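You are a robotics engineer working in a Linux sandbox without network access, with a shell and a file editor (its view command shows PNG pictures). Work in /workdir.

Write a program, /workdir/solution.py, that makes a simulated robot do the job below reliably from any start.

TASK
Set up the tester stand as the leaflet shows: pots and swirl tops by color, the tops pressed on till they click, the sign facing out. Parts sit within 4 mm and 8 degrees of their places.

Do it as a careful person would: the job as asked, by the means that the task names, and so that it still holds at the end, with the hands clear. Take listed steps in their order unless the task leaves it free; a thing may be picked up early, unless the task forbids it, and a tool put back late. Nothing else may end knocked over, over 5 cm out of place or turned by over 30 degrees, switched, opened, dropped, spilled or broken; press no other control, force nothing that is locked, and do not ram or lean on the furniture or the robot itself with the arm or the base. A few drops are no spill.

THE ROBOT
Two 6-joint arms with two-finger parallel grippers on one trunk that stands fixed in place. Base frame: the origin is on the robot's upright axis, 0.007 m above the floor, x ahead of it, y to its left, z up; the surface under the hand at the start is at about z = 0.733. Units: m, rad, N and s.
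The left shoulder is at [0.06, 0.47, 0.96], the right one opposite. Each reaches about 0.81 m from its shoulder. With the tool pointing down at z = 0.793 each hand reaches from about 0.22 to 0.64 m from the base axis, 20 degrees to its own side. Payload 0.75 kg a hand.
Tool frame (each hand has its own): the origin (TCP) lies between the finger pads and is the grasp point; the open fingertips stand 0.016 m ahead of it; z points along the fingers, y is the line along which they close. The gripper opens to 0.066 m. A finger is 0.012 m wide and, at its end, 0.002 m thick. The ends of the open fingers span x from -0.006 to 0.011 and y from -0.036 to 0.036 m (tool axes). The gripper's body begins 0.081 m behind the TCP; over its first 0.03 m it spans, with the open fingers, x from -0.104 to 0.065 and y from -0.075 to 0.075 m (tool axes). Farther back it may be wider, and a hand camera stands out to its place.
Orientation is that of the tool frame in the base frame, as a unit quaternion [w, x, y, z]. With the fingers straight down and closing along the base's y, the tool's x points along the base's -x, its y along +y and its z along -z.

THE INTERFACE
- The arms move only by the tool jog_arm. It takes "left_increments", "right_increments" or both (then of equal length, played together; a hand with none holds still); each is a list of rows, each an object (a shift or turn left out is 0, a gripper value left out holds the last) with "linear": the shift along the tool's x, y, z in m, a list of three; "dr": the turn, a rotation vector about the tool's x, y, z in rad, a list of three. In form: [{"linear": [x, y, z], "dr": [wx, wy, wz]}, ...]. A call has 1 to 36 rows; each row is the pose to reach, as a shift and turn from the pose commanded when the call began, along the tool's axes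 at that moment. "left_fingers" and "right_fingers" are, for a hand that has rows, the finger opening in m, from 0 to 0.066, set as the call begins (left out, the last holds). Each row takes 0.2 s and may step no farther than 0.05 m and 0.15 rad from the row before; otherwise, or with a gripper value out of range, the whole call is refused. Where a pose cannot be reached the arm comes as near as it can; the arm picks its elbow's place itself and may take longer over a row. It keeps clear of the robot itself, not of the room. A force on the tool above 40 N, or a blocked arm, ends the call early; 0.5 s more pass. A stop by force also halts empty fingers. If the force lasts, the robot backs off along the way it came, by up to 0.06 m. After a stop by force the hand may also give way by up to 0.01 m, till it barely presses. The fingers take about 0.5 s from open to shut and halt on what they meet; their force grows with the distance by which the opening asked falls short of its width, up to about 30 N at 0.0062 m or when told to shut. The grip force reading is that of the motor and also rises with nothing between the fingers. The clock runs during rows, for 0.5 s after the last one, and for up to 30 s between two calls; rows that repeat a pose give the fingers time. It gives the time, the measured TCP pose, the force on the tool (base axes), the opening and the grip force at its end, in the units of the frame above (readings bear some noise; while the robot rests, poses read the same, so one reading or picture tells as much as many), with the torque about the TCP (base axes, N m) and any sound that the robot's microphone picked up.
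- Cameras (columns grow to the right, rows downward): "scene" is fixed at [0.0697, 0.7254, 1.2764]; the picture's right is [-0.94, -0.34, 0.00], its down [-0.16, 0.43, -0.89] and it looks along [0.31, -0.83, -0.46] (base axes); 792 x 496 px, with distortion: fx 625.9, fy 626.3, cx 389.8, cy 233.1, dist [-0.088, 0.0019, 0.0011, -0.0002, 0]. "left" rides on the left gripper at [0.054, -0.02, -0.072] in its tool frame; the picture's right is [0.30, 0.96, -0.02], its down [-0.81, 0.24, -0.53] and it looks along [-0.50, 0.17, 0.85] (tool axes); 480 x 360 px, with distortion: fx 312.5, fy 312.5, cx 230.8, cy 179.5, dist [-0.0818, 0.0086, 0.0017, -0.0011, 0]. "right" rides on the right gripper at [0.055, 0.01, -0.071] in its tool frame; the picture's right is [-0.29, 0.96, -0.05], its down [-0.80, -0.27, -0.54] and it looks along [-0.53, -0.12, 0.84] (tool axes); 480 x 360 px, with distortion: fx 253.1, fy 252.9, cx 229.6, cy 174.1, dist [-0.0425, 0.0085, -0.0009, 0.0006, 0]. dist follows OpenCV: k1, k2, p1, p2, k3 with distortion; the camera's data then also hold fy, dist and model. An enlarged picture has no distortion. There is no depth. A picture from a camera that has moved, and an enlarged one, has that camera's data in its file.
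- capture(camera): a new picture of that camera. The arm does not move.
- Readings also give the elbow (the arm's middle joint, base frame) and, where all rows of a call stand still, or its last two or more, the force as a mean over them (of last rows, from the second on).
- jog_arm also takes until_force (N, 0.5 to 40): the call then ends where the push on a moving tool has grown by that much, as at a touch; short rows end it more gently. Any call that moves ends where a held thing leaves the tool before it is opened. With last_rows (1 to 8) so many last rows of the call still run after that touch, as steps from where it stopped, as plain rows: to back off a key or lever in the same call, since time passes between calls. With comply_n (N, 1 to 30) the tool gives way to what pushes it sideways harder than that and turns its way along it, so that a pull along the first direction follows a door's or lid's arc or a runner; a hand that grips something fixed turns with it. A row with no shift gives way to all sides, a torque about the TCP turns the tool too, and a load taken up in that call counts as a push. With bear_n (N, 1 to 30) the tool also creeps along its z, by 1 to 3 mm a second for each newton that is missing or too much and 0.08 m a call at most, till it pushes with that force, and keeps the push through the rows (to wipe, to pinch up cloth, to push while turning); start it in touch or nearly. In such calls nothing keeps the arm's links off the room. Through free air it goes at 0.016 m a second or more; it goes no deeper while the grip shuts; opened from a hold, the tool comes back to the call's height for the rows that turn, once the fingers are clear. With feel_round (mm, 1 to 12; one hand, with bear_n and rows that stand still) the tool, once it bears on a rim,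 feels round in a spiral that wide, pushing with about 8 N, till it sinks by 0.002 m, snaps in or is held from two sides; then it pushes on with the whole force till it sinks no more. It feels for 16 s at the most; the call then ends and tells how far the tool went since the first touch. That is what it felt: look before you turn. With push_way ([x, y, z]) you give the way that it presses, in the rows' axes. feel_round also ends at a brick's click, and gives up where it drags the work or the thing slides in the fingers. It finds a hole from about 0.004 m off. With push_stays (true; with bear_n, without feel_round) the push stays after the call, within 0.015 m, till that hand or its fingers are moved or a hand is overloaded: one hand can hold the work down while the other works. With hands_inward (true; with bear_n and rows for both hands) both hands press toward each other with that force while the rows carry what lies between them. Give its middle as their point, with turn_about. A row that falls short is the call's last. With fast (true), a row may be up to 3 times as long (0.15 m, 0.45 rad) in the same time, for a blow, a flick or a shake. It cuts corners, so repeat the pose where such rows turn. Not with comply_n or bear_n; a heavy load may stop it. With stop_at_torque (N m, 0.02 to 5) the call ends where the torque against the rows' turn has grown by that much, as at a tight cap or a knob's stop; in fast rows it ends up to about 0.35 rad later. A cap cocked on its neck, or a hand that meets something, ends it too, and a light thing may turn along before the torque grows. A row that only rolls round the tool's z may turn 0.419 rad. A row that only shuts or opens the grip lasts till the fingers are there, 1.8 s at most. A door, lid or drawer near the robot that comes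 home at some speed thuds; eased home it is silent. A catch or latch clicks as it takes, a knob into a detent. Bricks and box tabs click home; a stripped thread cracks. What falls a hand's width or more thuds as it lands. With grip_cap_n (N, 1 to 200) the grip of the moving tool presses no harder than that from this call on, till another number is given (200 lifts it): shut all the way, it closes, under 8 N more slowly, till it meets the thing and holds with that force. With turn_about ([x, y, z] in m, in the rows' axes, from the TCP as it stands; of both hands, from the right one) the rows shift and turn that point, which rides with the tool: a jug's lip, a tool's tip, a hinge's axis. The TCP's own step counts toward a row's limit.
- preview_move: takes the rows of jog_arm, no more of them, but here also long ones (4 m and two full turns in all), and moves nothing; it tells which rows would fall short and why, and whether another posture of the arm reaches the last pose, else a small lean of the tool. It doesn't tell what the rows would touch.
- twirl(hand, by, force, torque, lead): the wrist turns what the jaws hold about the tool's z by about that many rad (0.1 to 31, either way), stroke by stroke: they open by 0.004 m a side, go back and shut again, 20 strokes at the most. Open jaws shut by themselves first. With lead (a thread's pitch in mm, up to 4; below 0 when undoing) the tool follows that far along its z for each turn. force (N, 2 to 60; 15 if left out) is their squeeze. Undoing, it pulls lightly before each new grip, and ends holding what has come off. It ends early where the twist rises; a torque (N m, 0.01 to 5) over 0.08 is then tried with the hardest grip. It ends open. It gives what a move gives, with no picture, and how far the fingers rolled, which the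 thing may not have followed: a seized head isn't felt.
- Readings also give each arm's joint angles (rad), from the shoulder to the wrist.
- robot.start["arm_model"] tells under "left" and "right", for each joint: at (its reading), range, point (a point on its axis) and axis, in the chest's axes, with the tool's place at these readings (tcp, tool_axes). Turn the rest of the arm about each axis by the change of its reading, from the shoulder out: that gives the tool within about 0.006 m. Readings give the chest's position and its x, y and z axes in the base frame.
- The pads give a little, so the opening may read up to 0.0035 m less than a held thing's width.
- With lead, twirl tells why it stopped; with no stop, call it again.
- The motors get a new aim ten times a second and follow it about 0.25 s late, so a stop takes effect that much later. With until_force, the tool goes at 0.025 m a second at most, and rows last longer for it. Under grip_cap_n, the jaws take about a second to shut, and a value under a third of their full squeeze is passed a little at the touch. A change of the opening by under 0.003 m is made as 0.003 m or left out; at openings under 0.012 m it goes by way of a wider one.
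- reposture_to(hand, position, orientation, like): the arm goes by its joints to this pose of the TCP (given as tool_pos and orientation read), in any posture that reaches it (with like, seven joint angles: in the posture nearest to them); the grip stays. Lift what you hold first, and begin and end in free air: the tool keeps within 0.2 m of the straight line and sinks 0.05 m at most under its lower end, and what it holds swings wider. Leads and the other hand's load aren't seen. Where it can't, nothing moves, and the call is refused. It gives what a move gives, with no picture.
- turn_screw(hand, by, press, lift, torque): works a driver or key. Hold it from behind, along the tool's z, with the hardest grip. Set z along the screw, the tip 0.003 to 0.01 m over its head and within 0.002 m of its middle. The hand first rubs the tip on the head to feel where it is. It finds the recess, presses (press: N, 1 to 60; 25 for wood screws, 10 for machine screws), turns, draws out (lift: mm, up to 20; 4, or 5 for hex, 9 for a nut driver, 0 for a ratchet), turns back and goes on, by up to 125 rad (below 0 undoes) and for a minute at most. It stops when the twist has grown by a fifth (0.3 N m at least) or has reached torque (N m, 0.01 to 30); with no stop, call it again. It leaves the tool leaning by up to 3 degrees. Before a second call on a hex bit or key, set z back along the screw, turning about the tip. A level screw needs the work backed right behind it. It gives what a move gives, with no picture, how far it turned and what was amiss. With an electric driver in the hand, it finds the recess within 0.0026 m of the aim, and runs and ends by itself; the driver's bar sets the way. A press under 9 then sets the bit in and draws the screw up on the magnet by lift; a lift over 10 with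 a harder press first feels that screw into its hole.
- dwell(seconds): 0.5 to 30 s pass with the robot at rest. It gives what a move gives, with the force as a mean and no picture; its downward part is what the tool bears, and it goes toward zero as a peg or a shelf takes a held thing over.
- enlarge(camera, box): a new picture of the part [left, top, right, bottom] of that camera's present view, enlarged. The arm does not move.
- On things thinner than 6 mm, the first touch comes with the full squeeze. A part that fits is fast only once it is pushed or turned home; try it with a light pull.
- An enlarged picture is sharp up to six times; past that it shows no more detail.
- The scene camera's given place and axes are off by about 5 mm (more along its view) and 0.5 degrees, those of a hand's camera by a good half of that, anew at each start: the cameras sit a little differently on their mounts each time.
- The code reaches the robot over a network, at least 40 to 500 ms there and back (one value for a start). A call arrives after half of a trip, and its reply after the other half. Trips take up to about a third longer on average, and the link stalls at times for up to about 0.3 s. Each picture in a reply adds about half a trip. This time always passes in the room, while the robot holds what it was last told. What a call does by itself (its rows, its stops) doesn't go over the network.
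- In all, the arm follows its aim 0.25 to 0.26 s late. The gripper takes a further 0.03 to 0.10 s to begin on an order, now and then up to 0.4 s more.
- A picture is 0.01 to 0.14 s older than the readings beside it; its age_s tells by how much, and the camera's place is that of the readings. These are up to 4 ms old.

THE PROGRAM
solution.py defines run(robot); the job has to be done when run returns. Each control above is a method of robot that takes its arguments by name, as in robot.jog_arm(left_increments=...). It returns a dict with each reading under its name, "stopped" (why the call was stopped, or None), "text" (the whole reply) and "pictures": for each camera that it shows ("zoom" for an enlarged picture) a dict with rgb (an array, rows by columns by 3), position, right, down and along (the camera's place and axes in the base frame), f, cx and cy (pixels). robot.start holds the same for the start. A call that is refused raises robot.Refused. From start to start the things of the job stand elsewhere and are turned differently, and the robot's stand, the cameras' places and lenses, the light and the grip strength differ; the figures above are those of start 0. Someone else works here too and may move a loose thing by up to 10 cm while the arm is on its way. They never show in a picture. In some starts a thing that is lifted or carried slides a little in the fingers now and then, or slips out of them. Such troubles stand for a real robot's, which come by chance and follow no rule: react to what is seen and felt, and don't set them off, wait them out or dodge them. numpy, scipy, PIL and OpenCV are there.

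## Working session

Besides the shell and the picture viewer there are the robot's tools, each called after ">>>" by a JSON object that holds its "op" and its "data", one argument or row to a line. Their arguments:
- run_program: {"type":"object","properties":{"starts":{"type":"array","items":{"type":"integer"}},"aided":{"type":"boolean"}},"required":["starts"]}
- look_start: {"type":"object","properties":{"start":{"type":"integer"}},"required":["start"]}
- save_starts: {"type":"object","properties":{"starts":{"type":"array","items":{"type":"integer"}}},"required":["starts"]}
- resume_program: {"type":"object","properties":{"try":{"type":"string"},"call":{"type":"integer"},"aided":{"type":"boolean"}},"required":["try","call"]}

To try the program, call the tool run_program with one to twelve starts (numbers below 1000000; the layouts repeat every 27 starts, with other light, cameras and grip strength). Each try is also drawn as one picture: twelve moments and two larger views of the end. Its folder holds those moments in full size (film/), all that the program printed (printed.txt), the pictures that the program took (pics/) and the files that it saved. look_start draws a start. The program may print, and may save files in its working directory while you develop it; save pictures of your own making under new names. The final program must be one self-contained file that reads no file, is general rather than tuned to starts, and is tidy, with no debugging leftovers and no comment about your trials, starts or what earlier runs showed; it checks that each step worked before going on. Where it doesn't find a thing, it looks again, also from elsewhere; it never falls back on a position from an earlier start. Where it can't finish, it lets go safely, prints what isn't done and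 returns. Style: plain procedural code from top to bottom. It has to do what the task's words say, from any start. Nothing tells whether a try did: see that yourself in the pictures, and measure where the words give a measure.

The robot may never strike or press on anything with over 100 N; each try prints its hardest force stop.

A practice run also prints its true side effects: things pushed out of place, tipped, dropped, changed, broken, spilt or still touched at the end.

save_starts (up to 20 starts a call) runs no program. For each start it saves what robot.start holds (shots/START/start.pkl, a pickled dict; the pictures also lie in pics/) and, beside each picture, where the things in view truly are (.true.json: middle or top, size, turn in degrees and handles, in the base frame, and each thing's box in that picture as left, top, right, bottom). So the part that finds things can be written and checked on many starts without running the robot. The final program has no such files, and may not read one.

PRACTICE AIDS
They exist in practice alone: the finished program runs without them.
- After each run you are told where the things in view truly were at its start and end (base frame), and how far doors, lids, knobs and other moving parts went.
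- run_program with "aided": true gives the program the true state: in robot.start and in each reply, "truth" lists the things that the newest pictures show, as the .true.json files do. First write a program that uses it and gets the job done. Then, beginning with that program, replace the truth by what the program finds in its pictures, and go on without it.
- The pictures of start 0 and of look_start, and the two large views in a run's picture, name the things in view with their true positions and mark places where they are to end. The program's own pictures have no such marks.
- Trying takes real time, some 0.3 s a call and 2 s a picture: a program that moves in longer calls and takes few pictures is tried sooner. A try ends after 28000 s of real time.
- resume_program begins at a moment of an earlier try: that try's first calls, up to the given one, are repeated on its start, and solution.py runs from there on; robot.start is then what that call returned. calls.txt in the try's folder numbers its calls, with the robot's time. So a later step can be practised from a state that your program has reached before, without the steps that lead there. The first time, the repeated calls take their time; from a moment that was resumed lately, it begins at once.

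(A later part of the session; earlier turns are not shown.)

View /workdir/tmp/v140.png

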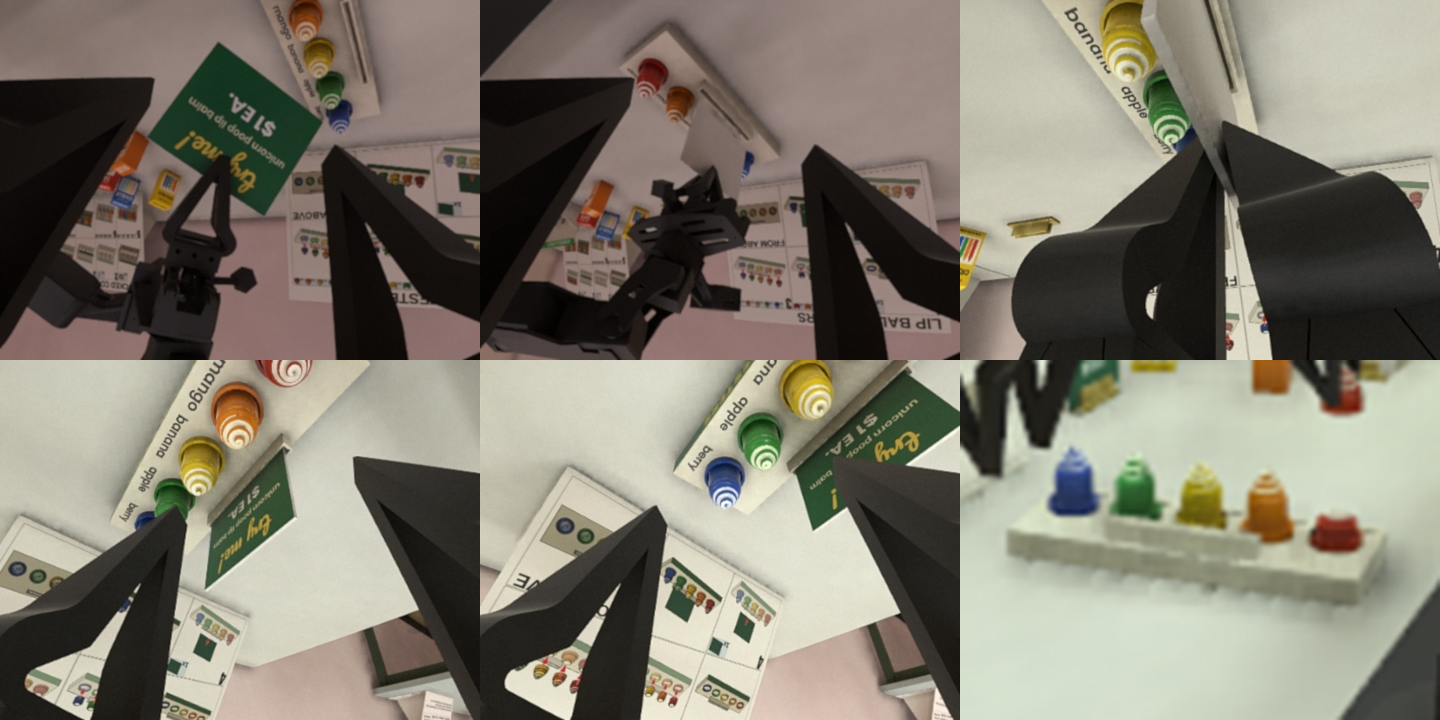

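>>> {"op": "run_program", "data": {
  "starts": [142,145,146,148,150,151,152,153,154,155,156,157]
}}

```text
start 142: the program ran to its end; ended at 636 s after 407 calls; force stops 0; side effects: none; picture: runs/039_start142/film.png
truly, at the start (base frame, m): tester stand middle [0.507, -0.071, 0.769], turned 7.0 degrees; red tester pot middle [0.572, 0.084, 0.759], turned -123.0 degrees; orange tester pot middle [0.353, 0.175, 0.759], turned 134.0 degrees; yellow tester pot middle [0.64, 0.326, 0.759], turned 115.0 degrees; green tester pot middle [0.445, -0.293, 0.759], turned 50.0 degrees; blue tester pot middle [0.489, -0.409, 0.759], turned -96.0 degrees; tester sign middle [0.739, -0.336, 0.805], turned -82.0 degrees; red swirl top middle [0.347, 0.062, 0.765], turned 83.0 degrees; orange swirl top middle [0.657, -0.24, 0.765], turned -162.0 degrees; yellow swirl top middle [0.556, -0.211, 0.765], turned 49.0 degrees; green swirl top middle [0.5, -0.279, 0.765], turned 74.0 degrees; blue swirl top middle [0.438, 0.02, 0.765], turned 11.0 degrees
truly, at the end (base frame, m): tester stand middle [0.507, -0.071, 0.769], turned 7.0 degrees; red tester pot middle [0.395, -0.093, 0.785], turned -144.0 degrees; orange tester pot middle [0.451, -0.087, 0.785], turned 17.0 degrees; yellow tester pot middle [0.508, -0.08, 0.785], turned 47.0 degrees; blue tester pot middle [0.622, -0.065, 0.785], turned -80.0 degrees; tester sign middle [0.501, -0.027, 0.824], turned 7.0 degrees; red swirl top middle [0.395, -0.093, 0.81], turned 72.0 degrees; orange swirl top middle [0.451, -0.087, 0.81], turned -139.0 degrees; yellow swirl top middle [0.508, -0.08, 0.81], turned 71.0 degrees; blue swirl top middle [0.622, -0.065, 0.81], turned 39.0 degrees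; shelf divider middle [0.551, -0.571, 0.776], turned -82.0 degrees; shelf divider middle [0.556, -0.61, 0.776], turned -82.0 degrees; glue stick pack middle [0.623, -0.51, 0.793], turned -83.0 degrees; shelf divider middle [0.568, -0.659, 0.776], turned -83.0 degrees
Setback: the green top did not click
The tester stand is set up.

start 145: the program ran to its end; ended at 649 s after 386 calls; force stops 0; side effects: none; picture: runs/039_start145/film.png
truly, at the start (base frame, m): tester stand middle [0.423, -0.075, 0.764], turned -16.0 degrees; red tester pot middle [0.362, -0.38, 0.754], turned 120.0 degrees; orange tester pot middle [0.487, -0.363, 0.754], turned -73.0 degrees; yellow tester pot middle [0.438, 0.224, 0.754], turned -92.0 degrees; green tester pot middle [0.552, 0.066, 0.754], turned -60.0 degrees; blue tester pot middle [0.56, 0.142, 0.754], turned -107.0 degrees; tester sign middle [0.597, -0.451, 0.8], turned -102.0 degrees; red swirl top middle [0.472, -0.421, 0.76], turned -66.0 degrees; orange swirl top middle [0.389, -0.267, 0.76], turned 110.0 degrees; yellow swirl top middle [0.529, 0.24, 0.76], turned -1.0 degrees; green swirl top middle [0.613, 0.201, 0.76], turned 41.0 degrees; blue swirl top middle [0.574, -0.355, 0.76], turned -83.0 degrees
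truly, at the end (base frame, m): tester stand middle [0.423, -0.075, 0.764], turned -16.0 degrees; red tester pot middle [0.31, -0.051, 0.78], turned 134.0 degrees; orange tester pot middle [0.366, -0.066, 0.78], turned -67.0 degrees; yellow tester pot middle [0.421, -0.082, 0.78], turned -41.0 degrees; blue tester pot middle [0.531, -0.113, 0.78], turned -151.0 degrees; tester sign middle [0.434, -0.035, 0.82], turned -16.0 degrees; red swirl top middle [0.31, -0.051, 0.805], turned -70.0 degrees; orange swirl top middle [0.366, -0.066, 0.805], turned 98.0 degrees; yellow swirl top middle [0.421, -0.082, 0.805], turned 0.0 degrees; green swirl top middle [0.476, -0.097, 0.807], turned 44.0 degrees; blue swirl top middle [0.531, -0.113, 0.805], turned -42.0 degrees; shelf divider middle [0.303, -0.604, 0.773], turned -107.0 degrees; glue stick pack middle [0.445, -0.597, 0.786], turned -113.0 degrees; shelf divider middle [0.332, -0.645, 0.773], turned -102.0 degrees; shelf divider middle [0.323, -0.687, 0.773], turned -102.0 degrees; crayon box middle [0.539, -0.6, 0.789], turned -75.0 degrees
The tester stand is set up.

start 146: the program ran to its end; ended at 616 s after 385 calls; force stops 0; side effects: none; picture: runs/039_start146/film.png
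truly, at the start (base frame, m): tester stand middle [0.465, 0.084, 0.758], turned 136.0 degrees; red tester pot middle [0.554, -0.308, 0.748], turned 21.0 degrees; orange tester pot middle [0.446, -0.135, 0.748], turned 0.0 degrees; yellow tester pot middle [0.627, 0.338, 0.748], turned -78.0 degrees; green tester pot middle [0.544, 0.23, 0.748], turned -60.0 degrees; blue tester pot middle [0.521, 0.354, 0.748], turned 39.0 degrees; tester sign middle [0.671, -0.273, 0.797], turned -97.0 degrees; red swirl top middle [0.538, -0.189, 0.754], turned 100.0 degrees; orange swirl top middle [0.304, -0.156, 0.754], turned 95.0 degrees; yellow swirl top middle [0.56, 0.302, 0.754], turned -106.0 degrees; green swirl top middle [0.602, -0.229, 0.754], turned -146.0 degrees; blue swirl top middle [0.708, 0.41, 0.754], turned -88.0 degrees
truly, at the end (base frame, m): tester stand middle [0.465, 0.084, 0.758], turned 136.0 degrees; red tester pot middle [0.56, 0.004, 0.776], turned 137.0 degrees; orange tester pot middle [0.516, 0.048, 0.776], turned 112.0 degrees; yellow tester pot middle [0.471, 0.09, 0.776], turned -108.0 degrees; green tester pot middle [0.426, 0.133, 0.776], turned -77.0 degrees; blue tester pot middle [0.381, 0.177, 0.776], turned 8.0 degrees; tester sign middle [0.433, 0.051, 0.819], turned 136.0 degrees; red swirl top middle [0.56, 0.004, 0.803], turned -176.0 degrees; orange swirl top middle [0.516, 0.048, 0.803], turned -109.0 degrees; yellow swirl top middle [0.471, 0.09, 0.803], turned -130.0 degrees; green swirl top middle [0.426, 0.133, 0.803], turned -67.0 degrees; blue swirl top middle [0.381, 0.177, 0.803], turned -95.0 degrees; shelf divider middle [0.426, -0.444, 0.766], turned -97.0 degrees; shelf divider middle [0.421, -0.487, 0.766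], turned -97.0 degrees; shelf divider middle [0.415, -0.53, 0.766], turned -97.0 degrees; glue stick pack middle [0.548, -0.45, 0.781], turned -95.0 degrees
The tester stand is set up.

start 148: the program ran to its end; ended at 595 s after 382 calls; force stops 0; side effects: none; picture: runs/039_start148/film.png
truly, at the start (base frame, m): tester stand middle [0.458, -0.106, 0.771], turned 174.0 degrees; red tester pot middle [0.571, -0.255, 0.762], turned -134.0 degrees; orange tester pot middle [0.637, 0.121, 0.762], turned -10.0 degrees; yellow tester pot middle [0.547, 0.291, 0.762], turned 65.0 degrees; green tester pot middle [0.469, 0.284, 0.762], turned -36.0 degrees; blue tester pot middle [0.308, 0.066, 0.762], turned 21.0 degrees; tester sign middle [0.627, -0.368, 0.809], turned -95.0 degrees; red swirl top middle [0.47, -0.233, 0.767], turned 56.0 degrees; orange swirl top middle [0.3, -0.287, 0.767], turned 175.0 degrees; yellow swirl top middle [0.534, -0.296, 0.767], turned 92.0 degrees; green swirl top middle [0.517, 0.073, 0.767], turned 1.0 degrees; blue swirl top middle [0.431, -0.368, 0.767], turned 103.0 degrees; glue stick pack middle [0.487, -0.52, 0.793], turned -129.0 degrees; shelf divider middle [0.392, -0.552, 0.78], turned -95.0 degrees; crayon box middle [0.583, -0.515, 0.794], turned -152.0 degrees; shelf divider middle [0.388, -0.595, 0.78], turned -95.0 degrees
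truly, at the end (base frame, m): tester stand middle [0.457, -0.106, 0.771], turned 174.0 degrees; red tester pot middle [0.576, -0.111, 0.788], turned -121.0 degrees; orange tester pot middle [0.518, -0.104, 0.788], turned 2.0 degrees; yellow tester pot middle [0.459, -0.097, 0.788], turned 119.0 degrees; green tester pot middle [0.4, -0.091, 0.788], turned 25.0 degrees; blue tester pot middle [0.34, -0.085, 0.788], turned -20.0 degrees; tester sign middle [0.452, -0.148, 0.829], turned 174.0 degrees; red swirl top middle [0.576, -0.111, 0.815], turned 90.0 degrees; orange swirl top middle [0.518, -0.104, 0.815], turned 103.0 degrees; yellow swirl top middle [0.459, -0.097, 0.815], turned 100.0 degrees; green swirl top middle [0.4, -0.091, 0.815], turned -53.0 degrees; blue swirl top middle [0.34, -0.085, 0.815], turned 112.0 degrees; shelf divider middle [0.392, -0.552, 0.78], turned -95.0 degrees; shelf divider middle [0.388, -0.595, 0.78], turned -95.0 degrees; glue stick pack middle [0.487, -0.52, 0.793], turned -129.0 degrees; shelf divider middle [0.392, -0.628, 0.78], turned -95.0 degrees
Setback: the green top is not where it was
The tester stand is set up.

start 150: the program ran to its end; ended at 756 s after 435 calls; force stops 0; side effects: none; picture: runs/039_start150/film.png
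truly, at the start (base frame, m): tester stand middle [0.493, 0.009, 0.768], turned -88.0 degrees; red tester pot middle [0.53, 0.33, 0.758], turned -99.0 degrees; orange tester pot middle [0.621, 0.256, 0.758], turned -159.0 degrees; yellow tester pot middle [0.58, -0.21, 0.758], turned -17.0 degrees; green tester pot middle [0.649, -0.092, 0.758], turned -77.0 degrees; blue tester pot middle [0.453, -0.255, 0.758], turned 68.0 degrees; tester sign middle [0.706, -0.247, 0.807], turned -87.0 degrees; red swirl top middle [0.302, -0.282, 0.764], turned -58.0 degrees; orange swirl top middle [0.484, 0.265, 0.764], turned 179.0 degrees; yellow swirl top middle [0.361, 0.368, 0.764], turned 127.0 degrees; green swirl top middle [0.338, -0.164, 0.764], turned -139.0 degrees; blue swirl top middle [0.308, 0.156, 0.764], turned -143.0 degrees; glue stick pack middle [0.565, -0.41, 0.787], turned -57.0 degrees; shelf divider middle [0.496, -0.461, 0.774], turned -87.0 degrees
truly, at the end (base frame, m): tester stand middle [0.493, 0.009, 0.768], turned -88.0 degrees; red tester pot middle [0.48, 0.132, 0.785], turned -120.0 degrees; orange tester pot middle [0.483, 0.07, 0.785], turned 180.0 degrees; yellow tester pot middle [0.484, 0.009, 0.785], turned 10.0 degrees; green tester pot middle [0.486, -0.053, 0.785], turned -34.0 degrees; blue tester pot middle [0.489, -0.114, 0.785], turned 78.0 degrees; tester sign middle [0.536, 0.011, 0.828], turned -88.0 degrees; red swirl top middle [0.48, 0.132, 0.813], turned -26.0 degrees; orange swirl top middle [0.483, 0.07, 0.813], turned 166.0 degrees; yellow swirl top middle [0.484, 0.009, 0.813], turned -168.0 degrees; green swirl top middle [0.486, -0.053, 0.813], turned -143.0 degrees; blue swirl top middle [0.489, -0.114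, 0.813], turned 158.0 degrees; shelf divider middle [0.496, -0.461, 0.774], turned -87.0 degrees; shelf divider middle [0.498, -0.502, 0.774], turned -87.0 degrees; shelf divider middle [0.5, -0.544, 0.774], turned -87.0 degrees; glue stick pack middle [0.565, -0.41, 0.787], turned -57.0 degrees
Setback: the yellow top is not where it was
Setback: the left arm was stopped: stopped in row 13 (left hand): the held thing left the tool; the commanded pose is now the measured one
Setback: the right arm was stopped: out of reach
The tester stand is set up.

start 151: the program ran to its end; ended at 553 s after 370 calls; force stops 0; side effects: none; picture: runs/039_start151/film.png
truly, at the start (base frame, m): tester stand middle [0.452, 0.015, 0.756], turned 172.0 degrees; red tester pot middle [0.646, -0.182, 0.747], turned 112.0 degrees; orange tester pot middle [0.452, 0.198, 0.747], turned -99.0 degrees; yellow tester pot middle [0.595, 0.203, 0.747], turned 133.0 degrees; green tester pot middle [0.295, -0.11, 0.747], turned 11.0 degrees; blue tester pot middle [0.484, -0.318, 0.747], turned -105.0 degrees; tester sign middle [0.658, -0.283, 0.792], turned -93.0 degrees; red swirl top middle [0.462, 0.125, 0.752], turned -80.0 degrees; orange swirl top middle [0.509, 0.367, 0.752], turned 51.0 degrees; yellow swirl top middle [0.542, -0.121, 0.752], turned -143.0 degrees; green swirl top middle [0.516, 0.219, 0.752], turned 67.0 degrees; blue swirl top middle [0.441, -0.194, 0.752], turned 106.0 degrees; glue stick pack middle [0.514, -0.416, 0.778], turned -45.0 degrees; shelf divider middle [0.428, -0.472, 0.766], turned -93.0 degrees; shelf divider middle [0.425, -0.515, 0.766], turned -93.0 degrees; crayon box middle [0.602, -0.457, 0.785], turned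 -71.0 degrees
truly, at the end (base frame, m): tester stand middle [0.452, 0.014, 0.756], turned 172.0 degrees; red tester pot middle [0.565, 0.007, 0.772], turned 144.0 degrees; orange tester pot middle [0.509, 0.015, 0.772], turned -140.0 degrees; yellow tester pot middle [0.452, 0.022, 0.772], turned 109.0 degrees; green tester pot middle [0.396, 0.03, 0.772], turned -77.0 degrees; blue tester pot middle [0.34, 0.038, 0.772], turned -60.0 degrees; tester sign middle [0.447, -0.026, 0.812], turned 172.0 degrees; red swirl top middle [0.565, 0.007, 0.798], turned -37.0 degrees; orange swirl top middle [0.509, 0.015, 0.798], turned -26.0 degrees; yellow swirl top middle [0.452, 0.022, 0.798], turned -125.0 degrees; green swirl top middle [0.396, 0.03, 0.798], turned 44.0 degrees; blue swirl top middle [0.34, 0.038, 0.798], turned 102.0 degrees; shelf divider middle [0.428, -0.472, 0.766], turned -93.0 degrees; shelf divider middle [0.425, -0.515, 0.766], turned -93.0 degrees; shelf divider middle [0.423, -0.559, 0.766], turned -93.0 degrees; glue stick pack middle [0.514, -0.416, 0.778], turned -45.0 degrees
The tester stand is set up.

start 152: the program ran to its end; ended at 730 s after 398 calls; force stops 0; side effects: none; picture: runs/039_start152/film.png
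truly, at the start (base frame, m): tester stand middle [0.431, 0.066, 0.754], turned 9.0 degrees; red tester pot middle [0.347, 0.426, 0.744], turned -57.0 degrees; orange tester pot middle [0.424, 0.288, 0.744], turned 17.0 degrees; yellow tester pot middle [0.275, 0.233, 0.744], turned 96.0 degrees; green tester pot middle [0.582, -0.254, 0.744], turned -26.0 degrees; blue tester pot middle [0.343, 0.27, 0.744], turned -169.0 degrees; tester sign middle [0.689, -0.15, 0.791], turned -79.0 degrees; red swirl top middle [0.481, 0.282, 0.75], turned -93.0 degrees; orange swirl top middle [0.448, -0.227, 0.75], turned -103.0 degrees; yellow swirl top middle [0.516, -0.042, 0.75], turned -154.0 degrees; green swirl top middle [0.535, -0.144, 0.75], turned -53.0 degrees; blue swirl top middle [0.593, -0.168, 0.75], turned 167.0 degrees; leaflet middle [0.717, 0.168, 0.861], turned -67.0 degrees; glue stick pack middle [0.627, -0.315, 0.777], turned -113.0 degrees; shelf divider middle [0.537, -0.397, 0.759], turned -75.0 degrees
truly, at the end (base frame, m): tester stand middle [0.431, 0.066, 0.754], turned 9.0 degrees; red tester pot middle [0.316, 0.039, 0.77], turned -76.0 degrees; orange tester pot middle [0.374, 0.048, 0.77], turned 4.0 degrees; yellow tester pot middle [0.432, 0.057, 0.77], turned -159.0 degrees; green tester pot middle [0.49, 0.067, 0.77], turned 78.0 degrees; blue tester pot middle [0.548, 0.077, 0.77], turned 97.0 degrees; tester sign middle [0.423, 0.108, 0.811], turned 9.0 degrees; red swirl top middle [0.316, 0.039, 0.796], turned -98.0 degrees; orange swirl top middle [0.374, 0.048, 0.796], turned -76.0 degrees; yellow swirl top middle [0.432, 0.057, 0.796], turned -142.0 degrees; green swirl top middle [0.49, 0.067, 0.796], turned 37.0 degrees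; blue swirl top middle [0.548, 0.077, 0.796], turned -132.0 degrees; shelf divider middle [0.537, -0.397, 0.759], turned -75.0 degrees; shelf divider middle [0.547, -0.433, 0.759], turned -75.0 degrees; shelf divider middle [0.556, -0.47, 0.759], turned -75.0 degrees; glue stick pack middle [0.627, -0.315, 0.777], turned -113.0 degrees
Setback: the red top catches on the rim
The tester stand is set up.

start 153: the program ran to its end; ended at 571 s after 375 calls; force stops 0; side effects: none; picture: runs/039_start153/film.png
truly, at the start (base frame, m): tester stand middle [0.4, -0.035, 0.765], turned 169.0 degrees; red tester pot middle [0.423, -0.349, 0.756], turned -160.0 degrees; orange tester pot middle [0.687, 0.202, 0.756], turned -117.0 degrees; yellow tester pot middle [0.279, -0.164, 0.756], turned -98.0 degrees; green tester pot middle [0.46, -0.245, 0.756], turned 53.0 degrees; blue tester pot middle [0.57, -0.25, 0.756], turned -92.0 degrees; tester sign middle [0.635, -0.329, 0.8], turned -96.0 degrees; red swirl top middle [0.361, 0.221, 0.762], turned 55.0 degrees; orange swirl top middle [0.608, 0.149, 0.762], turned -132.0 degrees; yellow swirl top middle [0.447, 0.353, 0.762], turned -138.0 degrees; green swirl top middle [0.637, -0.189, 0.762], turned -43.0 degrees; blue swirl top middle [0.586, 0.331, 0.762], turned 36.0 degrees; glue stick pack middle [0.503, -0.47, 0.787], turned -67.0 degrees; shelf divider middle [0.407, -0.502, 0.772], turned -92.0 degrees; crayon box middle [0.59, -0.462, 0.791], turned -140.0 degrees; shelf divider middle [0.39, -0.549, 0.772], turned -96.0 degrees
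truly, at the end (base frame, m): tester stand middle [0.4, -0.035, 0.765], turned 169.0 degrees; red tester pot middle [0.512, -0.049, 0.781], turned -170.0 degrees; orange tester pot middle [0.456, -0.037, 0.781], turned -131.0 degrees; yellow tester pot middle [0.401, -0.027, 0.781], turned 141.0 degrees; green tester pot middle [0.347, -0.016, 0.781], turned 53.0 degrees; blue tester pot middle [0.293, -0.006, 0.781], turned -96.0 degrees; tester sign middle [0.392, -0.075, 0.82], turned 169.0 degrees; red swirl top middle [0.512, -0.049, 0.806], turned -117.0 degrees; orange swirl top middle [0.456, -0.037, 0.806], turned -154.0 degrees; yellow swirl top middle [0.401, -0.027, 0.806], turned -165.0 degrees; green swirl top middle [0.347, -0.016, 0.806], turned -12.0 degrees; blue swirl top middle [0.293, -0.006, 0.806], turned 43.0 degrees; shelf divider middle [0.407, -0.502, 0.772], turned -92.0 degrees; shelf divider middle [0.39, -0.549, 0.772], turned -96.0 degrees; shelf divider middle [0.386, -0.587, 0.772], turned -96.0 degrees; glue stick pack middle [0.503, -0.47, 0.787], turned -67.0 degrees
The tester stand is set up.

start 154: the program ran to its end; ended at 682 s after 449 calls; force stops 0; side effects: none; picture: runs/039_start154/film.png
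truly, at the start (base frame, m): tester stand middle [0.479, 0.117, 0.769], turned -3.0 degrees; red tester pot middle [0.36, 0.319, 0.76], turned -27.0 degrees; orange tester pot middle [0.311, 0.269, 0.76], turned -8.0 degrees; yellow tester pot middle [0.465, 0.24, 0.76], turned 12.0 degrees; green tester pot middle [0.567, 0.412, 0.76], turned 44.0 degrees; blue tester pot middle [0.386, -0.03, 0.76], turned 34.0 degrees; tester sign middle [0.668, -0.218, 0.803], turned -89.0 degrees; red swirl top middle [0.604, -0.094, 0.765], turned 161.0 degrees; orange swirl top middle [0.468, 0.453, 0.765], turned 69.0 degrees; yellow swirl top middle [0.387, -0.173, 0.765], turned -134.0 degrees; green swirl top middle [0.623, -0.207, 0.765], turned 66.0 degrees; blue swirl top middle [0.516, -0.109, 0.765], turned -69.0 degrees; glue stick pack middle [0.565, -0.358, 0.795], turned -77.0 degrees; shelf divider middle [0.452, -0.427, 0.777], turned -89.0 degrees; shelf divider middle [0.452, -0.467, 0.777], turned -89.0 degrees; crayon box middle [0.644, -0.349, 0.793], turned -84.0 degrees
truly, at the end (base frame, m): tester stand middle [0.479, 0.117, 0.769], turned -3.0 degrees; red tester pot middle [0.371, 0.114, 0.784], turned -31.0 degrees; orange tester pot middle [0.425, 0.112, 0.784], turned -14.0 degrees; yellow tester pot middle [0.479, 0.109, 0.784], turned -1.0 degrees; green tester pot middle [0.533, 0.107, 0.784], turned -2.0 degrees; blue tester pot middle [0.586, 0.105, 0.784], turned 52.0 degrees; tester sign middle [0.481, 0.157, 0.821], turned -3.0 degrees; red swirl top middle [0.371, 0.114, 0.808], turned -180.0 degrees; orange swirl top middle [0.425, 0.112, 0.808], turned 42.0 degrees; yellow swirl top middle [0.479, 0.109, 0.808], turned -143.0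 degrees; green swirl top middle [0.533, 0.107, 0.808], turned 134.0 degrees; blue swirl top middle [0.586, 0.105, 0.808], turned -45.0 degrees; shelf divider middle [0.452, -0.427, 0.777], turned -89.0 degrees; shelf divider middle [0.452, -0.467, 0.777], turned -89.0 degrees; shelf divider middle [0.453, -0.506, 0.777], turned -89.0 degrees; glue stick pack middle [0.565, -0.358, 0.795], turned -77.0 degrees
The tester stand is set up.

start 155: the program ran to its end; ended at 539 s after 354 calls; force stops 0; side effects: none; picture: runs/039_start155/film.png
truly, at the start (base frame, m): tester stand middle [0.413, 0.035, 0.752], turned -156.0 degrees; red tester pot middle [0.485, 0.203, 0.743], turned 32.0 degrees; orange tester pot middle [0.592, 0.247, 0.743], turned -132.0 degrees; yellow tester pot middle [0.395, 0.16, 0.743], turned -71.0 degrees; green tester pot middle [0.497, -0.322, 0.743], turned 164.0 degrees; blue tester pot middle [0.367, -0.135, 0.743], turned -155.0 degrees; tester sign middle [0.664, -0.336, 0.786], turned -90.0 degrees; red swirl top middle [0.606, -0.145, 0.748], turned 104.0 degrees; orange swirl top middle [0.499, -0.19, 0.748], turned 46.0 degrees; yellow swirl top middle [0.475, 0.309, 0.748], turned -157.0 degrees; green swirl top middle [0.267, -0.3, 0.748], turned -37.0 degrees; blue swirl top middle [0.563, 0.207, 0.748], turned 150.0 degrees
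truly, at the end (base frame, m): tester stand middle [0.413, 0.035, 0.752], turned -156.0 degrees; red tester pot middle [0.51, 0.085, 0.767], turned 39.0 degrees; orange tester pot middle [0.46, 0.064, 0.767], turned -173.0 degrees; yellow tester pot middle [0.41, 0.043, 0.767], turned -44.0 degrees; green tester pot middle [0.36, 0.02, 0.767], turned -136.0 degrees; blue tester pot middle [0.31, -0.001, 0.767], turned -141.0 degrees; tester sign middle [0.43, -0.002, 0.805], turned -156.0 degrees; red swirl top middle [0.51, 0.085, 0.791], turned 63.0 degrees; orange swirl top middle [0.46, 0.064, 0.791], turned 112.0 degrees; yellow swirl top middle [0.41, 0.043, 0.791], turned -156.0 degrees; green swirl top middle [0.36, 0.02, 0.791], turned -169.0 degrees; blue swirl top middle [0.31, -0.001, 0.791], turned 176.0 degrees; shelf divider middle [0.435, -0.548, 0.759], turned -90.0 degrees; shelf divider middle [0.434, -0.586, 0.759], turned -90.0 degrees; shelf divider middle [0.434, -0.625, 0.759], turned -90.0 degrees; glue stick pack middle [0.555, -0.488, 0.777], turned -74.0 degrees
The tester stand is set up.

start 156: the program ran to its end; ended at 718 s after 453 calls; force stops 0; side effects: none; picture: runs/039_start156/film.png
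truly, at the start (base frame, m): tester stand middle [0.449, 0.076, 0.754], turned 139.0 degrees; red tester pot middle [0.529, 0.362, 0.745], turned -78.0 degrees; orange tester pot middle [0.533, 0.215, 0.745], turned -37.0 degrees; yellow tester pot middle [0.527, -0.168, 0.745], turned -99.0 degrees; green tester pot middle [0.349, 0.232, 0.745], turned -90.0 degrees; blue tester pot middle [0.559, 0.303, 0.745], turned 4.0 degrees; tester sign middle [0.665, -0.22, 0.789], turned -90.0 degrees; red swirl top middle [0.597, -0.257, 0.75], turned 48.0 degrees; orange swirl top middle [0.453, -0.152, 0.75], turned 77.0 degrees; yellow swirl top middle [0.382, -0.285, 0.75], turned 155.0 degrees; green swirl top middle [0.417, 0.292, 0.75], turned -56.0 degrees; blue swirl top middle [0.481, -0.209, 0.75], turned -60.0 degrees; shelf divider middle [0.417, -0.414, 0.762], turned -78.0 degrees; glue stick pack middle [0.531, -0.361, 0.778], turned -104.0 degrees; shelf divider middle [0.443, -0.463, 0.762], turned -90.0 degrees; shelf divider middle [0.442, -0.503, 0.762], turned -90.0 degrees
truly, at the end (base frame, m): tester stand middle [0.449, 0.075, 0.754], turned 139.0 degrees; red tester pot middle [0.537, 0.008, 0.77], turned -20.0 degrees; orange tester pot middle [0.496, 0.044, 0.77], turned -69.0 degrees; yellow tester pot middle [0.454, 0.081, 0.77], turned -121.0 degrees; green tester pot middle [0.413, 0.117, 0.77], turned -52.0 degrees; blue tester pot middle [0.371, 0.154, 0.77], turned -23.0 degrees; tester sign middle [0.424, 0.046, 0.808], turned 139.0 degrees; red swirl top middle [0.537, 0.008, 0.794], turned 116.0 degrees; orange swirl top middle [0.496, 0.044, 0.794], turned -14.0 degrees; yellow swirl top middle [0.454, 0.081, 0.794],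 turned 166.0 degrees; green swirl top middle [0.413, 0.117, 0.794], turned -81.0 degrees; blue swirl top middle [0.371, 0.154, 0.794], turned -60.0 degrees; shelf divider middle [0.417, -0.414, 0.762], turned -78.0 degrees; shelf divider middle [0.443, -0.463, 0.762], turned -90.0 degrees; shelf divider middle [0.442, -0.503, 0.762], turned -90.0 degrees; glue stick pack middle [0.531, -0.361, 0.778], turned -104.0 degrees
Setback: the left arm was stopped: stopped in row 1 (left hand): the held thing left the tool; the commanded pose is now the measured one
Setback: the right arm was stopped: out of reach
The tester stand is set up.

start 157: the program ran to its end; ended at 713 s after 413 calls; force stops 0; side effects: none; picture: runs/039_start157/film.png
truly, at the start (base frame, m): tester stand middle [0.488, -0.091, 0.764], turned -162.0 degrees; red tester pot middle [0.631, -0.227, 0.755], turned 47.0 degrees; orange tester pot middle [0.542, -0.256, 0.755], turned -7.0 degrees; yellow tester pot middle [0.434, 0.332, 0.755], turned -131.0 degrees; green tester pot middle [0.591, -0.178, 0.755], turned -65.0 degrees; blue tester pot middle [0.436, -0.343, 0.755], turned -39.0 degrees; tester sign middle [0.711, -0.271, 0.798], turned -82.0 degrees; red swirl top middle [0.27, 0.191, 0.76], turned -7.0 degrees; orange swirl top middle [0.61, 0.243, 0.76], turned -132.0 degrees; yellow swirl top middle [0.531, 0.219, 0.76], turned -132.0 degrees; green swirl top middle [0.398, -0.216, 0.76], turned 162.0 degrees; blue swirl top middle [0.487, 0.274, 0.76], turned 83.0 degrees
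truly, at the end (base frame, m): tester stand middle [0.488, -0.091, 0.764], turned -162.0 degrees; red tester pot middle [0.589, -0.05, 0.779], turned 45.0 degrees; orange tester pot middle [0.537, -0.067, 0.779], turned 25.0 degrees; yellow tester pot middle [0.486, -0.084, 0.779], turned -138.0 degrees; green tester pot middle [0.434, -0.1, 0.779], turned -36.0 degrees; blue tester pot middle [0.382, -0.118, 0.779], turned -9.0 degrees; tester sign middle [0.5, -0.129, 0.817], turned -162.0 degrees; red swirl top middle [0.589, -0.05, 0.803], turned -101.0 degrees; orange swirl top middle [0.537, -0.067, 0.803], turned -71.0 degrees; yellow swirl top middle [0.486, -0.084, 0.803], turned 130.0 degrees; green swirl top middle [0.434, -0.1, 0.803], turned 126.0 degrees; blue swirl top middle [0.382, -0.118, 0.803], turned -179.0 degrees; shelf divider middle [0.521, -0.505, 0.772], turned -82.0 degrees; shelf divider middle [0.47, -0.598, 0.769], turned -87.0 degrees; shelf divider middle [0.526, -0.544, 0.772], turned -82.0 degrees; glue stick pack middle [0.601, -0.421, 0.788], turned -125.0 degrees
Setback: the blue top catches on the rim
The tester stand is set up.
```

```bash
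cd /workdir; cat src/h_parts.py
```

```text
# ---------------------------------------------------------------- pots and tops

GRIP_HEIGHT = {"pot": 15.5, "top": 7.5}
LEANS = np.radians([-135, -90, -45, -35, 0, 10, 20, 28, 36, 45, 55, 90, 135])  # between the tool and the part's axis
HANDLING = 4  # the cost of taking a thing up once more
ON_RIM = np.radians(38)
CONE_WIDTH, CONE_HEIGHT = 16.5, 24.5  # where fingers that are this far apart meet a top's swirl, in mm


def gape():
    """The opening that passes a pot or a top."""
    return scaled(2 * RADIUS) + 0.012


def grip_point(name, foot, axes):
    return foot + scaled(GRIP_HEIGHT[kind(name)]) * axes[:, 2]


def grasp(hand, name, foot, axes, lean, short=0, aside=0):
    """The least troublesome way to hold the part at this pose with this lean: cost, pinch point, tool axes."""
    middle = grip_point(name, foot, axes)
    way, tilt = heading(axes[:, 2]), np.arccos(np.clip(axes[2, 2], -1, 1))
    first = heading(middle - arms[hand]["shoulder"]) - way if tilt < 0.3 else 0
    R = about(2, way) @ about(1, tilt) @ leaning(first + np.radians(np.arange(0, 360, 5 if aside else 15)), lean)
    R = R[(np.abs(R[:, 2, 1]) < 0.2) & (R[:, 2, 2] < -0.5)]
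    if not len(R):
        return NEVER, middle, EYE
    p = middle + aside * R[:, :, 1] - short * np.cross(R[:, :, 1], UP)
    points = obstacles(name)
    points = points[(norm((points - middle)[:, :2]) > scaled(25)) | (points[:, 2] > middle[2] + scaled(1))]
    cost = trouble(hand, p, R, WIDE if aside else gape(), points) + 2 * (R[:, 2, 2] + 1)
    return cost.min(), p[cost.argmin()], R[cost.argmin()]


def first_grasp(hand, name, lean):
    """The grasp that takes the part up, and its opening. At the end of its reach the hand stops a little short of
    the middle. Where it lacks room it comes down aside, with wide open fingers that draw the part in."""
    best = *grasp(hand, name, *pose(name), lean), gape()
    for short, aside in grid(range(0, 15, 2), [0, -11, 11])[1:]:
        extra = short + 0.1 * short ** 2 + 5 * bool(aside)
        if extra < best[0] and pose(name)[1][2, 2] > 0.95:
            cost, p, R = grasp(hand, name, *pose(name), lean, short * MM, aside * MM)
            if cost + extra < best[0]:
                best = cost + extra, p, R, WIDE if aside else gape()
    return best


def table_spots():
    """Places on the table, between the things that were found on it."""
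    spots = grid(np.arange(0.2, 0.7, 0.03), np.arange(-0.33, 0.34, 0.03), value("table"))
    return spots[[cv2.pointPolygonTest(world["field"], tuple(spot[:2].tolist()), False) > 0 for spot in spots]]


def free_spots(name):
    spots = table_spots()
    room = np.minimum(norm(spots[:, None, :2] - obstacles(name)[:, :2]).min(axis=1), 0.08)
    chosen = []
    for index in np.argsort(0.1 * np.abs(spots[:, 1]) - room):
        if room[index] > 0.045 and all(norm(spots[index] - spot) > 0.05 for spot in chosen):
            chosen.append(spots[index])
    return chosen[:30]


def ways_to_rest(name, spot):
    """The part's poses at the spot: upright, and for one that has fallen over also on its side, or on its rim,
    from which it drops upright."""
    holder = things[name]["on"]
    fallen = abs(lean_in(holder)) > 1.05 if holder in HANDS else pose(name)[1][2, 2] < 0.7
    away = about(2, heading(spot - arms[nearer_hand(spot)]["shoulder"]))
    tilted = [about(1, -TOPPLED[kind(name)]), about(0, TOPPLED[kind(name)]), about(1, ON_RIM)]
    return [resting(name, spot, away @ R) for R in [EYE] + tilted * bool(fallen)]


def plan(name):
    """The hand and lean to take the part with, and where to set it down: None for its seat, or a pose on the
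    table from which it can go on, in the other hand or the right way up."""
    present = [(hand, lean_in(hand)) for hand in HANDS if arms[hand]["holds"] == name]
    holds = present + list(itertools.product(HANDS, LEANS))
    places = [pose(name), seat(name)]
    costs = [[0] + [NEVER] * (len(holds) - 1) if present else [first_grasp(hand, name, lean)[0] for hand, lean in holds],
             [grasp(hand, name, *seat(name), lean)[0] for hand, lean in holds]]
    if np.add(*costs).min() > np.min(costs, axis=1).sum() + HANDLING:
        places += [place for spot in free_spots(name) for place in ways_to_rest(name, spot)]
        costs += [[grasp(hand, name, *place, lean)[0] for hand, lean in holds] for place in places[2:]]
    costs = np.array(costs)
    hops = (costs[:, None] + costs).min(axis=2) + HANDLING
    to_go = np.where(np.arange(len(places)) == 1, 0, NEVER)
    for _ in range(3):
        to_go = np.minimum(to_go, (hops + to_go).min(axis=1))
    goal = 1 + np.argmin((hops[0] + to_go)[1:])
    log("plan", name, holds[np.argmin(costs[0] + costs[goal])], goal, places[goal][0], costs[[0, goal], np.argmin(costs[0] + costs[goal])], to_go[0])  # DEBUG
    if to_go[0] >= NEVER:
        raise Setback(f"there is no way to bring the {name} to its place")
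    return *holds[np.argmin(costs[0] + costs[goal])], places[goal] if goal > 1 else None


def in_hand(hand):
    """The held thing's foot and axes, seen from the pinch point in the tool's axes."""
    (p, R), (foot, axes) = tool(hand), pose(arms[hand]["holds"])
    return R.T @ (foot - p), R.T @ axes


def lean_in(hand):
    """The lean with which the part is held; the nearest of the usual ones, if that is close."""
    axis = in_hand(hand)[1][:, 2]
    lean = np.arctan2(-axis[0], -axis[2])
    return next((usual for usual in LEANS if abs(usual - lean) < 0.06), lean)


def has_hold(hand, name):
    opening = arms[hand]["opening"]
    return 0.8 * MM < opening < 18 * MM if name == "sign" else abs(opening - scaled(2 * RADIUS) + 2 * MM) < 6 * MM


def pick(hand, name, lean):
    park(OTHER[hand])
    _, p, R, opening = first_grasp(hand, name, lean)
    offset = p - grip_point(name, *pose(name))
    travel(hand, p + 0.042 * UP, R, opening)
    for height, tolerance in ((0.018, 2 * MM), (0, 1.2 * MM)):
        look(snap(hand), name)
        planned, p = p, grip_point(name, *pose(name)) + offset
        if norm(p - planned) > 0.008:
            raise Setback(f"the {name} has been moved")
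        servo(hand, p + height * UP, R, tolerance, tolerance + height / 6)
    if norm(tool(hand)[0] - p) > 0.004:
        raise Setback(f"the fingers did not get round the {name}")
    grip(hand, 0)
    if not has_hold(hand, name):
        lose(name)
        raise Setback(f"the fingers missed the {name}")
    (p, R), (foot, axes) = tool(hand), pose(name)
    off_centre = (grip_point(name, foot, axes) - p) @ R[:, 1]
    put(name, hand, foot - off_centre * R[:, 1], axes, leeway([4, 0.5, 4], [3, 12, 3]), leeway([0.7, 0.4, 0.7], 1.5))
    arms[hand]["holds"] = name
    rise(hand, 0.04)
    look(snap(hand))


def carrying(hand, foot, axes, R):
    """The tool pose, near the axes R, that holds the part at this foot and along these axes' z."""
    offset, held = in_hand(hand)
    R = rot(np.cross(R @ held[:, 2], axes[:, 2])) @ R
    return foot - R @ offset, R


def hover(hand, foot, axes):
    """Brings the held part a little over this pose; gives the tool's axes."""
    cost, _, R = grasp(hand, arms[hand]["holds"], foot, axes, lean_in(hand))
    if cost >= NEVER:
        raise Setback(f"the {arms[hand]['holds']} can't be set down as it is held")
    p, R = carrying(hand, foot, axes, R)
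    park(OTHER[hand])
    travel(hand, p + 0.03 * UP, R)
    return R


def let_go(hand, opening):
    arms[hand]["holds"] = None
    bear(hand, joints(hand), 0 * UP)
    grip(hand, opening)


def step_back(hand):
    p, R = tool(hand)
    follow(hand, route(hand, [(p + 0.03 * UP, R), (p + 0.04 * UP - 0.025 * R[:, 2], R)], 0.012))


def set_aside(hand, name, foot, axes):
    R = hover(hand, foot, axes)
    look(snap(hand))
    p, R = carrying(hand, foot, axes, R)
    servo(hand, p + MM * UP, R, 4 * MM, tries=6)
    if tool(hand)[0][2] > p[2] + 0.007:
        world["clutter"] = np.vstack([world["clutter"], foot])
        raise Setback(f"the {name} did not come down on the table")
    on_table(name, *(resting(name, np.r_[foot[:2], value("table")], EYE) if axes[2, 2] > 0.7 else pose(name)))
    let_go(hand, gape())
    step_back(hand)
    look(snap(hand), name)


def put_down(hand):
    """Sets what the hand holds on a clear place of the table."""
    name = arms[hand]["holds"]
    spots = free_spots(name)
    park(OTHER[hand])
    if name == "sign":
        spot = min(spots[:10], key=lambda spot: abs(norm((spot - arms[hand]["shoulder"])[:2]) - 0.55))
        R = leaning(heading(spot - arms[hand]["shoulder"]), 0.8) @ about(2, np.pi / 2)
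        lowest = min((solid(name) - tool(hand)[0]) @ tool(hand)[1] @ R[2])
        travel(hand, spot + (0.06 - lowest) * UP, R)
        move(hand, spot - lowest * UP, R, 0.005)
        lose(name)
        let_go(hand, WIDE)
        step_back(hand)
    else:
        places = [place for spot in spots for place in ways_to_rest(name, spot)]
        set_aside(hand, name, *min(places, key=lambda place: grasp(hand, name, *place, lean_in(hand))[0]))


def press(hand, name, p, R, most, give):
    """Pushes straight down, harder and harder, till the top clicks or the fingers slide down it."""
    arm, sideways = arms[hand], np.zeros(3)
    for force in range(9, most + 9, 3):
        here, axes = tool(hand)
        if name in world["clicked"] or norm(arm["force"]) > most or here[2] < p[2] - give:
            break
        step = joint_step(hand, joints(hand), (p - here) * [1, 1, 0], rotvec(R @ axes.T))
        bear(hand, joints(hand) + step, sideways - force * UP)
        sideways += arm["force"] * [0.5, 0.5, 0]
        log("press", force, np.round((tool(hand)[0] - p) @ about(2, heading(-R[:, 0])) * 1000, 1), arm["force"], arm["opening"], round(np.degrees(np.arcsin(-R[2, 0]))))  # DEBUG


def on_stand(name):
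    put(name, "stand", *seat(name), leeway(3, 6), leeway([0.7, 0.7, 0.4], 0.7))


def set_in(hand, name):
    """Sets a pot into its ring, or a top on to its pot and presses it as hard as the grip allows."""
    below = [name.replace("top", "pot")] * (name in TOPS)
    R = hover(hand, *seat(name))
    view = snap(hand)
    look(view, "stand", *[pot for pot in below if in_view(view, pot)])
    foot, axes = seat(name)
    for pot in below:
        foot[:2] = (pose(pot)[0] + scaled(SHOULDER) * pose(pot)[1][:, 2])[:2]
    p, level = carrying(hand, foot, axes, R)
    if norm((p - tool(hand)[0])[:2]) > 0.012 or norm(rotvec(level @ R.T)) > 0.12:
        raise Setback(f"the {name} or the stand has shifted")
    rim = scaled(4.3 if below else 7)
    for _ in range(3):
        servo(hand, p + (rim + 3 * MM) * UP, level, 0.8 * MM)
        servo(hand, p + 0.3 * rim * UP, level, 2.5 * MM, tries=3, sink=5 * MM)
        doubt("stand", leeway([0.3, 0.3, 0], [0, 0, 0.1]))
        if tool(hand)[0][2] < p[2] + 0.72 * rim:
            break
    else:
        raise Setback(f"the {name} catches on the rim")
    on_stand(name)
    arms[hand]["holds"] = None
    if below:
        press(hand, name, p, level, 15, 1.6 * MM)
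    let_go(hand, gape() - 0.002)
    step_back(hand)
    check_seats([name], [snap(hand)])


def press_home(name):
    """Presses a top that stands on its pot by its swirl, which the fingers cannot slide past."""
    _, p, R, hand = min(((*grasp(hand, name, *seat(name), lean), hand) for hand in HANDS for lean in LEANS),
                        key=lambda option: option[0])
    park(OTHER[hand])
    travel(hand, p + 0.05 * UP, R, gape())
    look(snap(hand), "stand", name)
    if norm((pose(name)[0] - p)[:2]) > 0.008:
        raise Setback("the stand has been moved")
    corner = R @ [np.clip(-13 * R[2, 0], -6.5, 6.5), 0, 2] * MM  # the fingertips' lowest
    p = pose(name)[0] + scaled(CONE_HEIGHT) * UP - corner
    grip(hand, scaled(CONE_WIDTH))
    servo(hand, p + 0.014 * UP, R, 2 * MM, 4 * MM, tries=6)
    servo(hand, p + 0.006 * UP, R, 1.2 * MM, 2 * MM, tries=6)
    servo(hand, p + MM * UP, R, 2.5 * MM, tries=1)
    doubt("stand", leeway([0.3, 0.3, 0], [0, 0, 0.1]))
    press(hand, name, p, R, 29, 0.007)
    let_go(hand, gape())
    step_back(hand)
    check_seats([name], [snap(hand)])
    if name not in world["clicked"]:
        raise Setback(f"the {name} did not click")


def advance_part(name):
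    """Moves the part once, to its seat or to a place on the way."""
    hand, lean, aside = plan(name)
    if not arms[hand]["holds"]:
        pick(hand, name, lean)
        if lean_in(hand) != lean:
            aside = plan(name)[2]
    if aside:
        set_aside(hand, name, *aside)
    else:
        set_in(hand, name)
```

```bash
cd /workdir && cat src/k_run.py; cat src/z_debug.py; cat runs/039_start145/printed.txt runs/039_start142/printed.txt
```

```text
# ---------------------------------------------------------------- the job

def recover(attempt):
    """Notes what the hands have lost and brings them into free air and apart; at the first attempt an empty hand
    goes first."""
    for hand in sorted(HANDS, key=lambda hand: bool(arms[hand]["holds"]))[::1 if attempt % 2 else -1]:
        arm = arms[hand]
        if arm["holds"] and not has_hold(hand, arm["holds"]):
            lose(arm["holds"])
            arm["holds"] = None
        if tool(hand)[0][2] < value("table") + (0.17 if arm["holds"] else 0.235):
            bear(hand, joints(hand), 0 * UP)
            if not arm["holds"] and arm["opening"] < gape() - 0.003:
                grip(hand, min(gape(), arm["opening"] + 0.02))
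            rise(hand, 0.04)
        if not arm["in_step"] or norm(tool("left")[0] - tool("right")[0]) < 0.35:
            park(hand)
        if not arm["in_step"]:
            fall_in_step(hand)


def is_done(name):
    return is_seated(name) and (name not in TOPS or name in world["clicked"])


def next_part(setbacks):
    """The part to work on, in the leaflet's order: pots, tops, sign. Far rings come first, so that the hand need
    not reach over full ones, but parts that give trouble wait."""
    for step in (POTS, TOPS, ["sign"]):
        left = [name for name in step if not is_done(name)]
        if left:
            held = [arm["holds"] for arm in arms.values()]
            return min(left, key=lambda name: (setbacks.count(name) // 4, name not in held,
                                               remoteness(name) > FAR, -remoteness(name)))
    return None


def work_on(name, failures):
    """Does the next thing that brings the part toward its seat."""
    for hand, arm in arms.items():
        if arm["holds"] in POTS + TOPS and (arm["holds"] != name or failures % 4 == 3):
            put_down(hand)
    if name in world["lost"]:
        search(name)
    elif name == "sign":
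        advance_sign()
    elif is_seated(name):
        press_home(name)
    elif remoteness(name) > FAR + 0.005 * (failures + world["drags"]):
        world["drags"] += 1
        drag_stand()
    else:
        advance_part(name)


def do_the_job(troubles):
    setbacks, shaken, name = [], 1, None
    for _ in range(100):
        try:
            if shaken:
                recover(shaken)
            shaken = 0
            if "stand" not in things:
                take_stock(world.pop("first views", []) + sweep(0.02 * (len(setbacks) % 3)))
            if "stand" in world["lost"]:
                search("stand")
            name = next_part(setbacks)
            if name is None:
                check_seats(TOPS + ["sign"])
                return True
            work_on(name, setbacks.count(name))
        except troubles as setback:
            print("Setback:", setback)
            log("SETBACK", name, setback)  # DEBUG
            setbacks.append(name)
            shaken += 1
            if setbacks.count(name) >= 10:
                break
    return False


def clear_hands(troubles):
    """Sets down what is still held and takes both hands away from the work."""
    for attempt in range(4):
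        try:
            if attempt:
                recover(attempt)
            for hand in HANDS:
                if arms[hand]["holds"]:
                    put_down(hand)
                park(hand)
            return
        except troubles as setback:
            print("Setback:", setback)


def run(robot):
    set_up(robot)
    world["first views"] = [develop(hand, robot.start["pictures"][hand]) for hand in HANDS]
    troubles = Setback, robot.Refused
    done = do_the_job(troubles)
    clear_hands(troubles)
    missing = [name for name in PARTS if not is_done(name)] or ["the last check"]
    print("The tester stand is set up." if done else "Not done: " + ", ".join(missing))


# DEBUG-BEGIN
import copy, pickle, time
DBG = {"out": None, "t": 0, "views": [], "truth": {}, "calls": 0, "n": 0}
np.set_printoptions(linewidth=200, suppress=True, precision=3)


def log(*a):
    if DBG["out"] is None:
        DBG["out"] = open("out.txt", "w")
    print(f"[{DBG['t']:.0f} #{DBG['calls']}]", *a, file=DBG["out"], flush=True)


def log_play(hand, reply):
    DBG["t"] = reply["t"]
    DBG["calls"] += 1
    extra = {k: v for k, v in reply.items() if not k.startswith(("left_", "right_", "left joints", "right joints", "stops so", "stopped in", "chest", "text", "pictures", "truth")) and v is not None and k != "t"}
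    if extra:
        log("EVENT", hand, extra)
    with open("moves.txt", "a") as f:
        print(DBG["calls"], reply["t"], hand, np.round(tool(hand)[0] * 1000, 1), np.round((arms[hand]["command"] - arms[hand]["reading"]) * 1000), arms[hand]["force"], arms[hand]["opening"], reply[hand + "_grip_force"], np.round(joints(hand), 2), file=f)


def note(view, name, **what):
    view.setdefault("notes", {}).setdefault(name, {}).update(what)


def snap(hand):
    reply = world["robot"].capture(camera=hand)
    DBG["calls"] += 1
    for t in reply.get("truth") or []:
        DBG["truth"][t["name"].replace("tester ", "").replace("swirl ", "")] = dict(t, call=DBG["calls"])
    picture = dict(reply["pictures"][hand])
    picture["rgb"] = cv2.imencode(".png", picture["rgb"])[1]
    with open("looks.pkl", "ab") as f:
        pickle.dump({"call": DBG["calls"], "hand": hand, "picture": picture, "truth": DBG["truth"], "arms": arms, "things": things,
                     "world": {k: v for k, v in world.items() if k != "robot"}, "start": None if DBG["n"] else world["robot"].start}, f)
    DBG["n"] += 1
    return develop(hand, reply["pictures"][hand])


def err(name):
    t = DBG["truth"].get(name)
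    if t is None or name not in things:
        return "-"
    p, R = pose(name)
    c = p + R[:, 2] * scaled({"pot": 12.5, "top": 18, "sign": 52.5, "stand": 22}[kind(name)])
    yaw = f" yaw{(np.degrees(heading(R[:, 0])) - t['yaw'] + 180) % 360 - 180:.1f}" if name in ("sign", "stand") else ""
    return f"{name} err{np.round((c - t['centre']) * 1000, 1).tolist()} tilt {np.degrees(np.arccos(min(1, R[2, 2]))):.1f}/{t['tilt']}{yaw}" + ("" if t["call"] == DBG["calls"] else " (old)")
# DEBUG-END
The tester stand is set up.
Setback: the green top did not click
The tester stand is set up.
```

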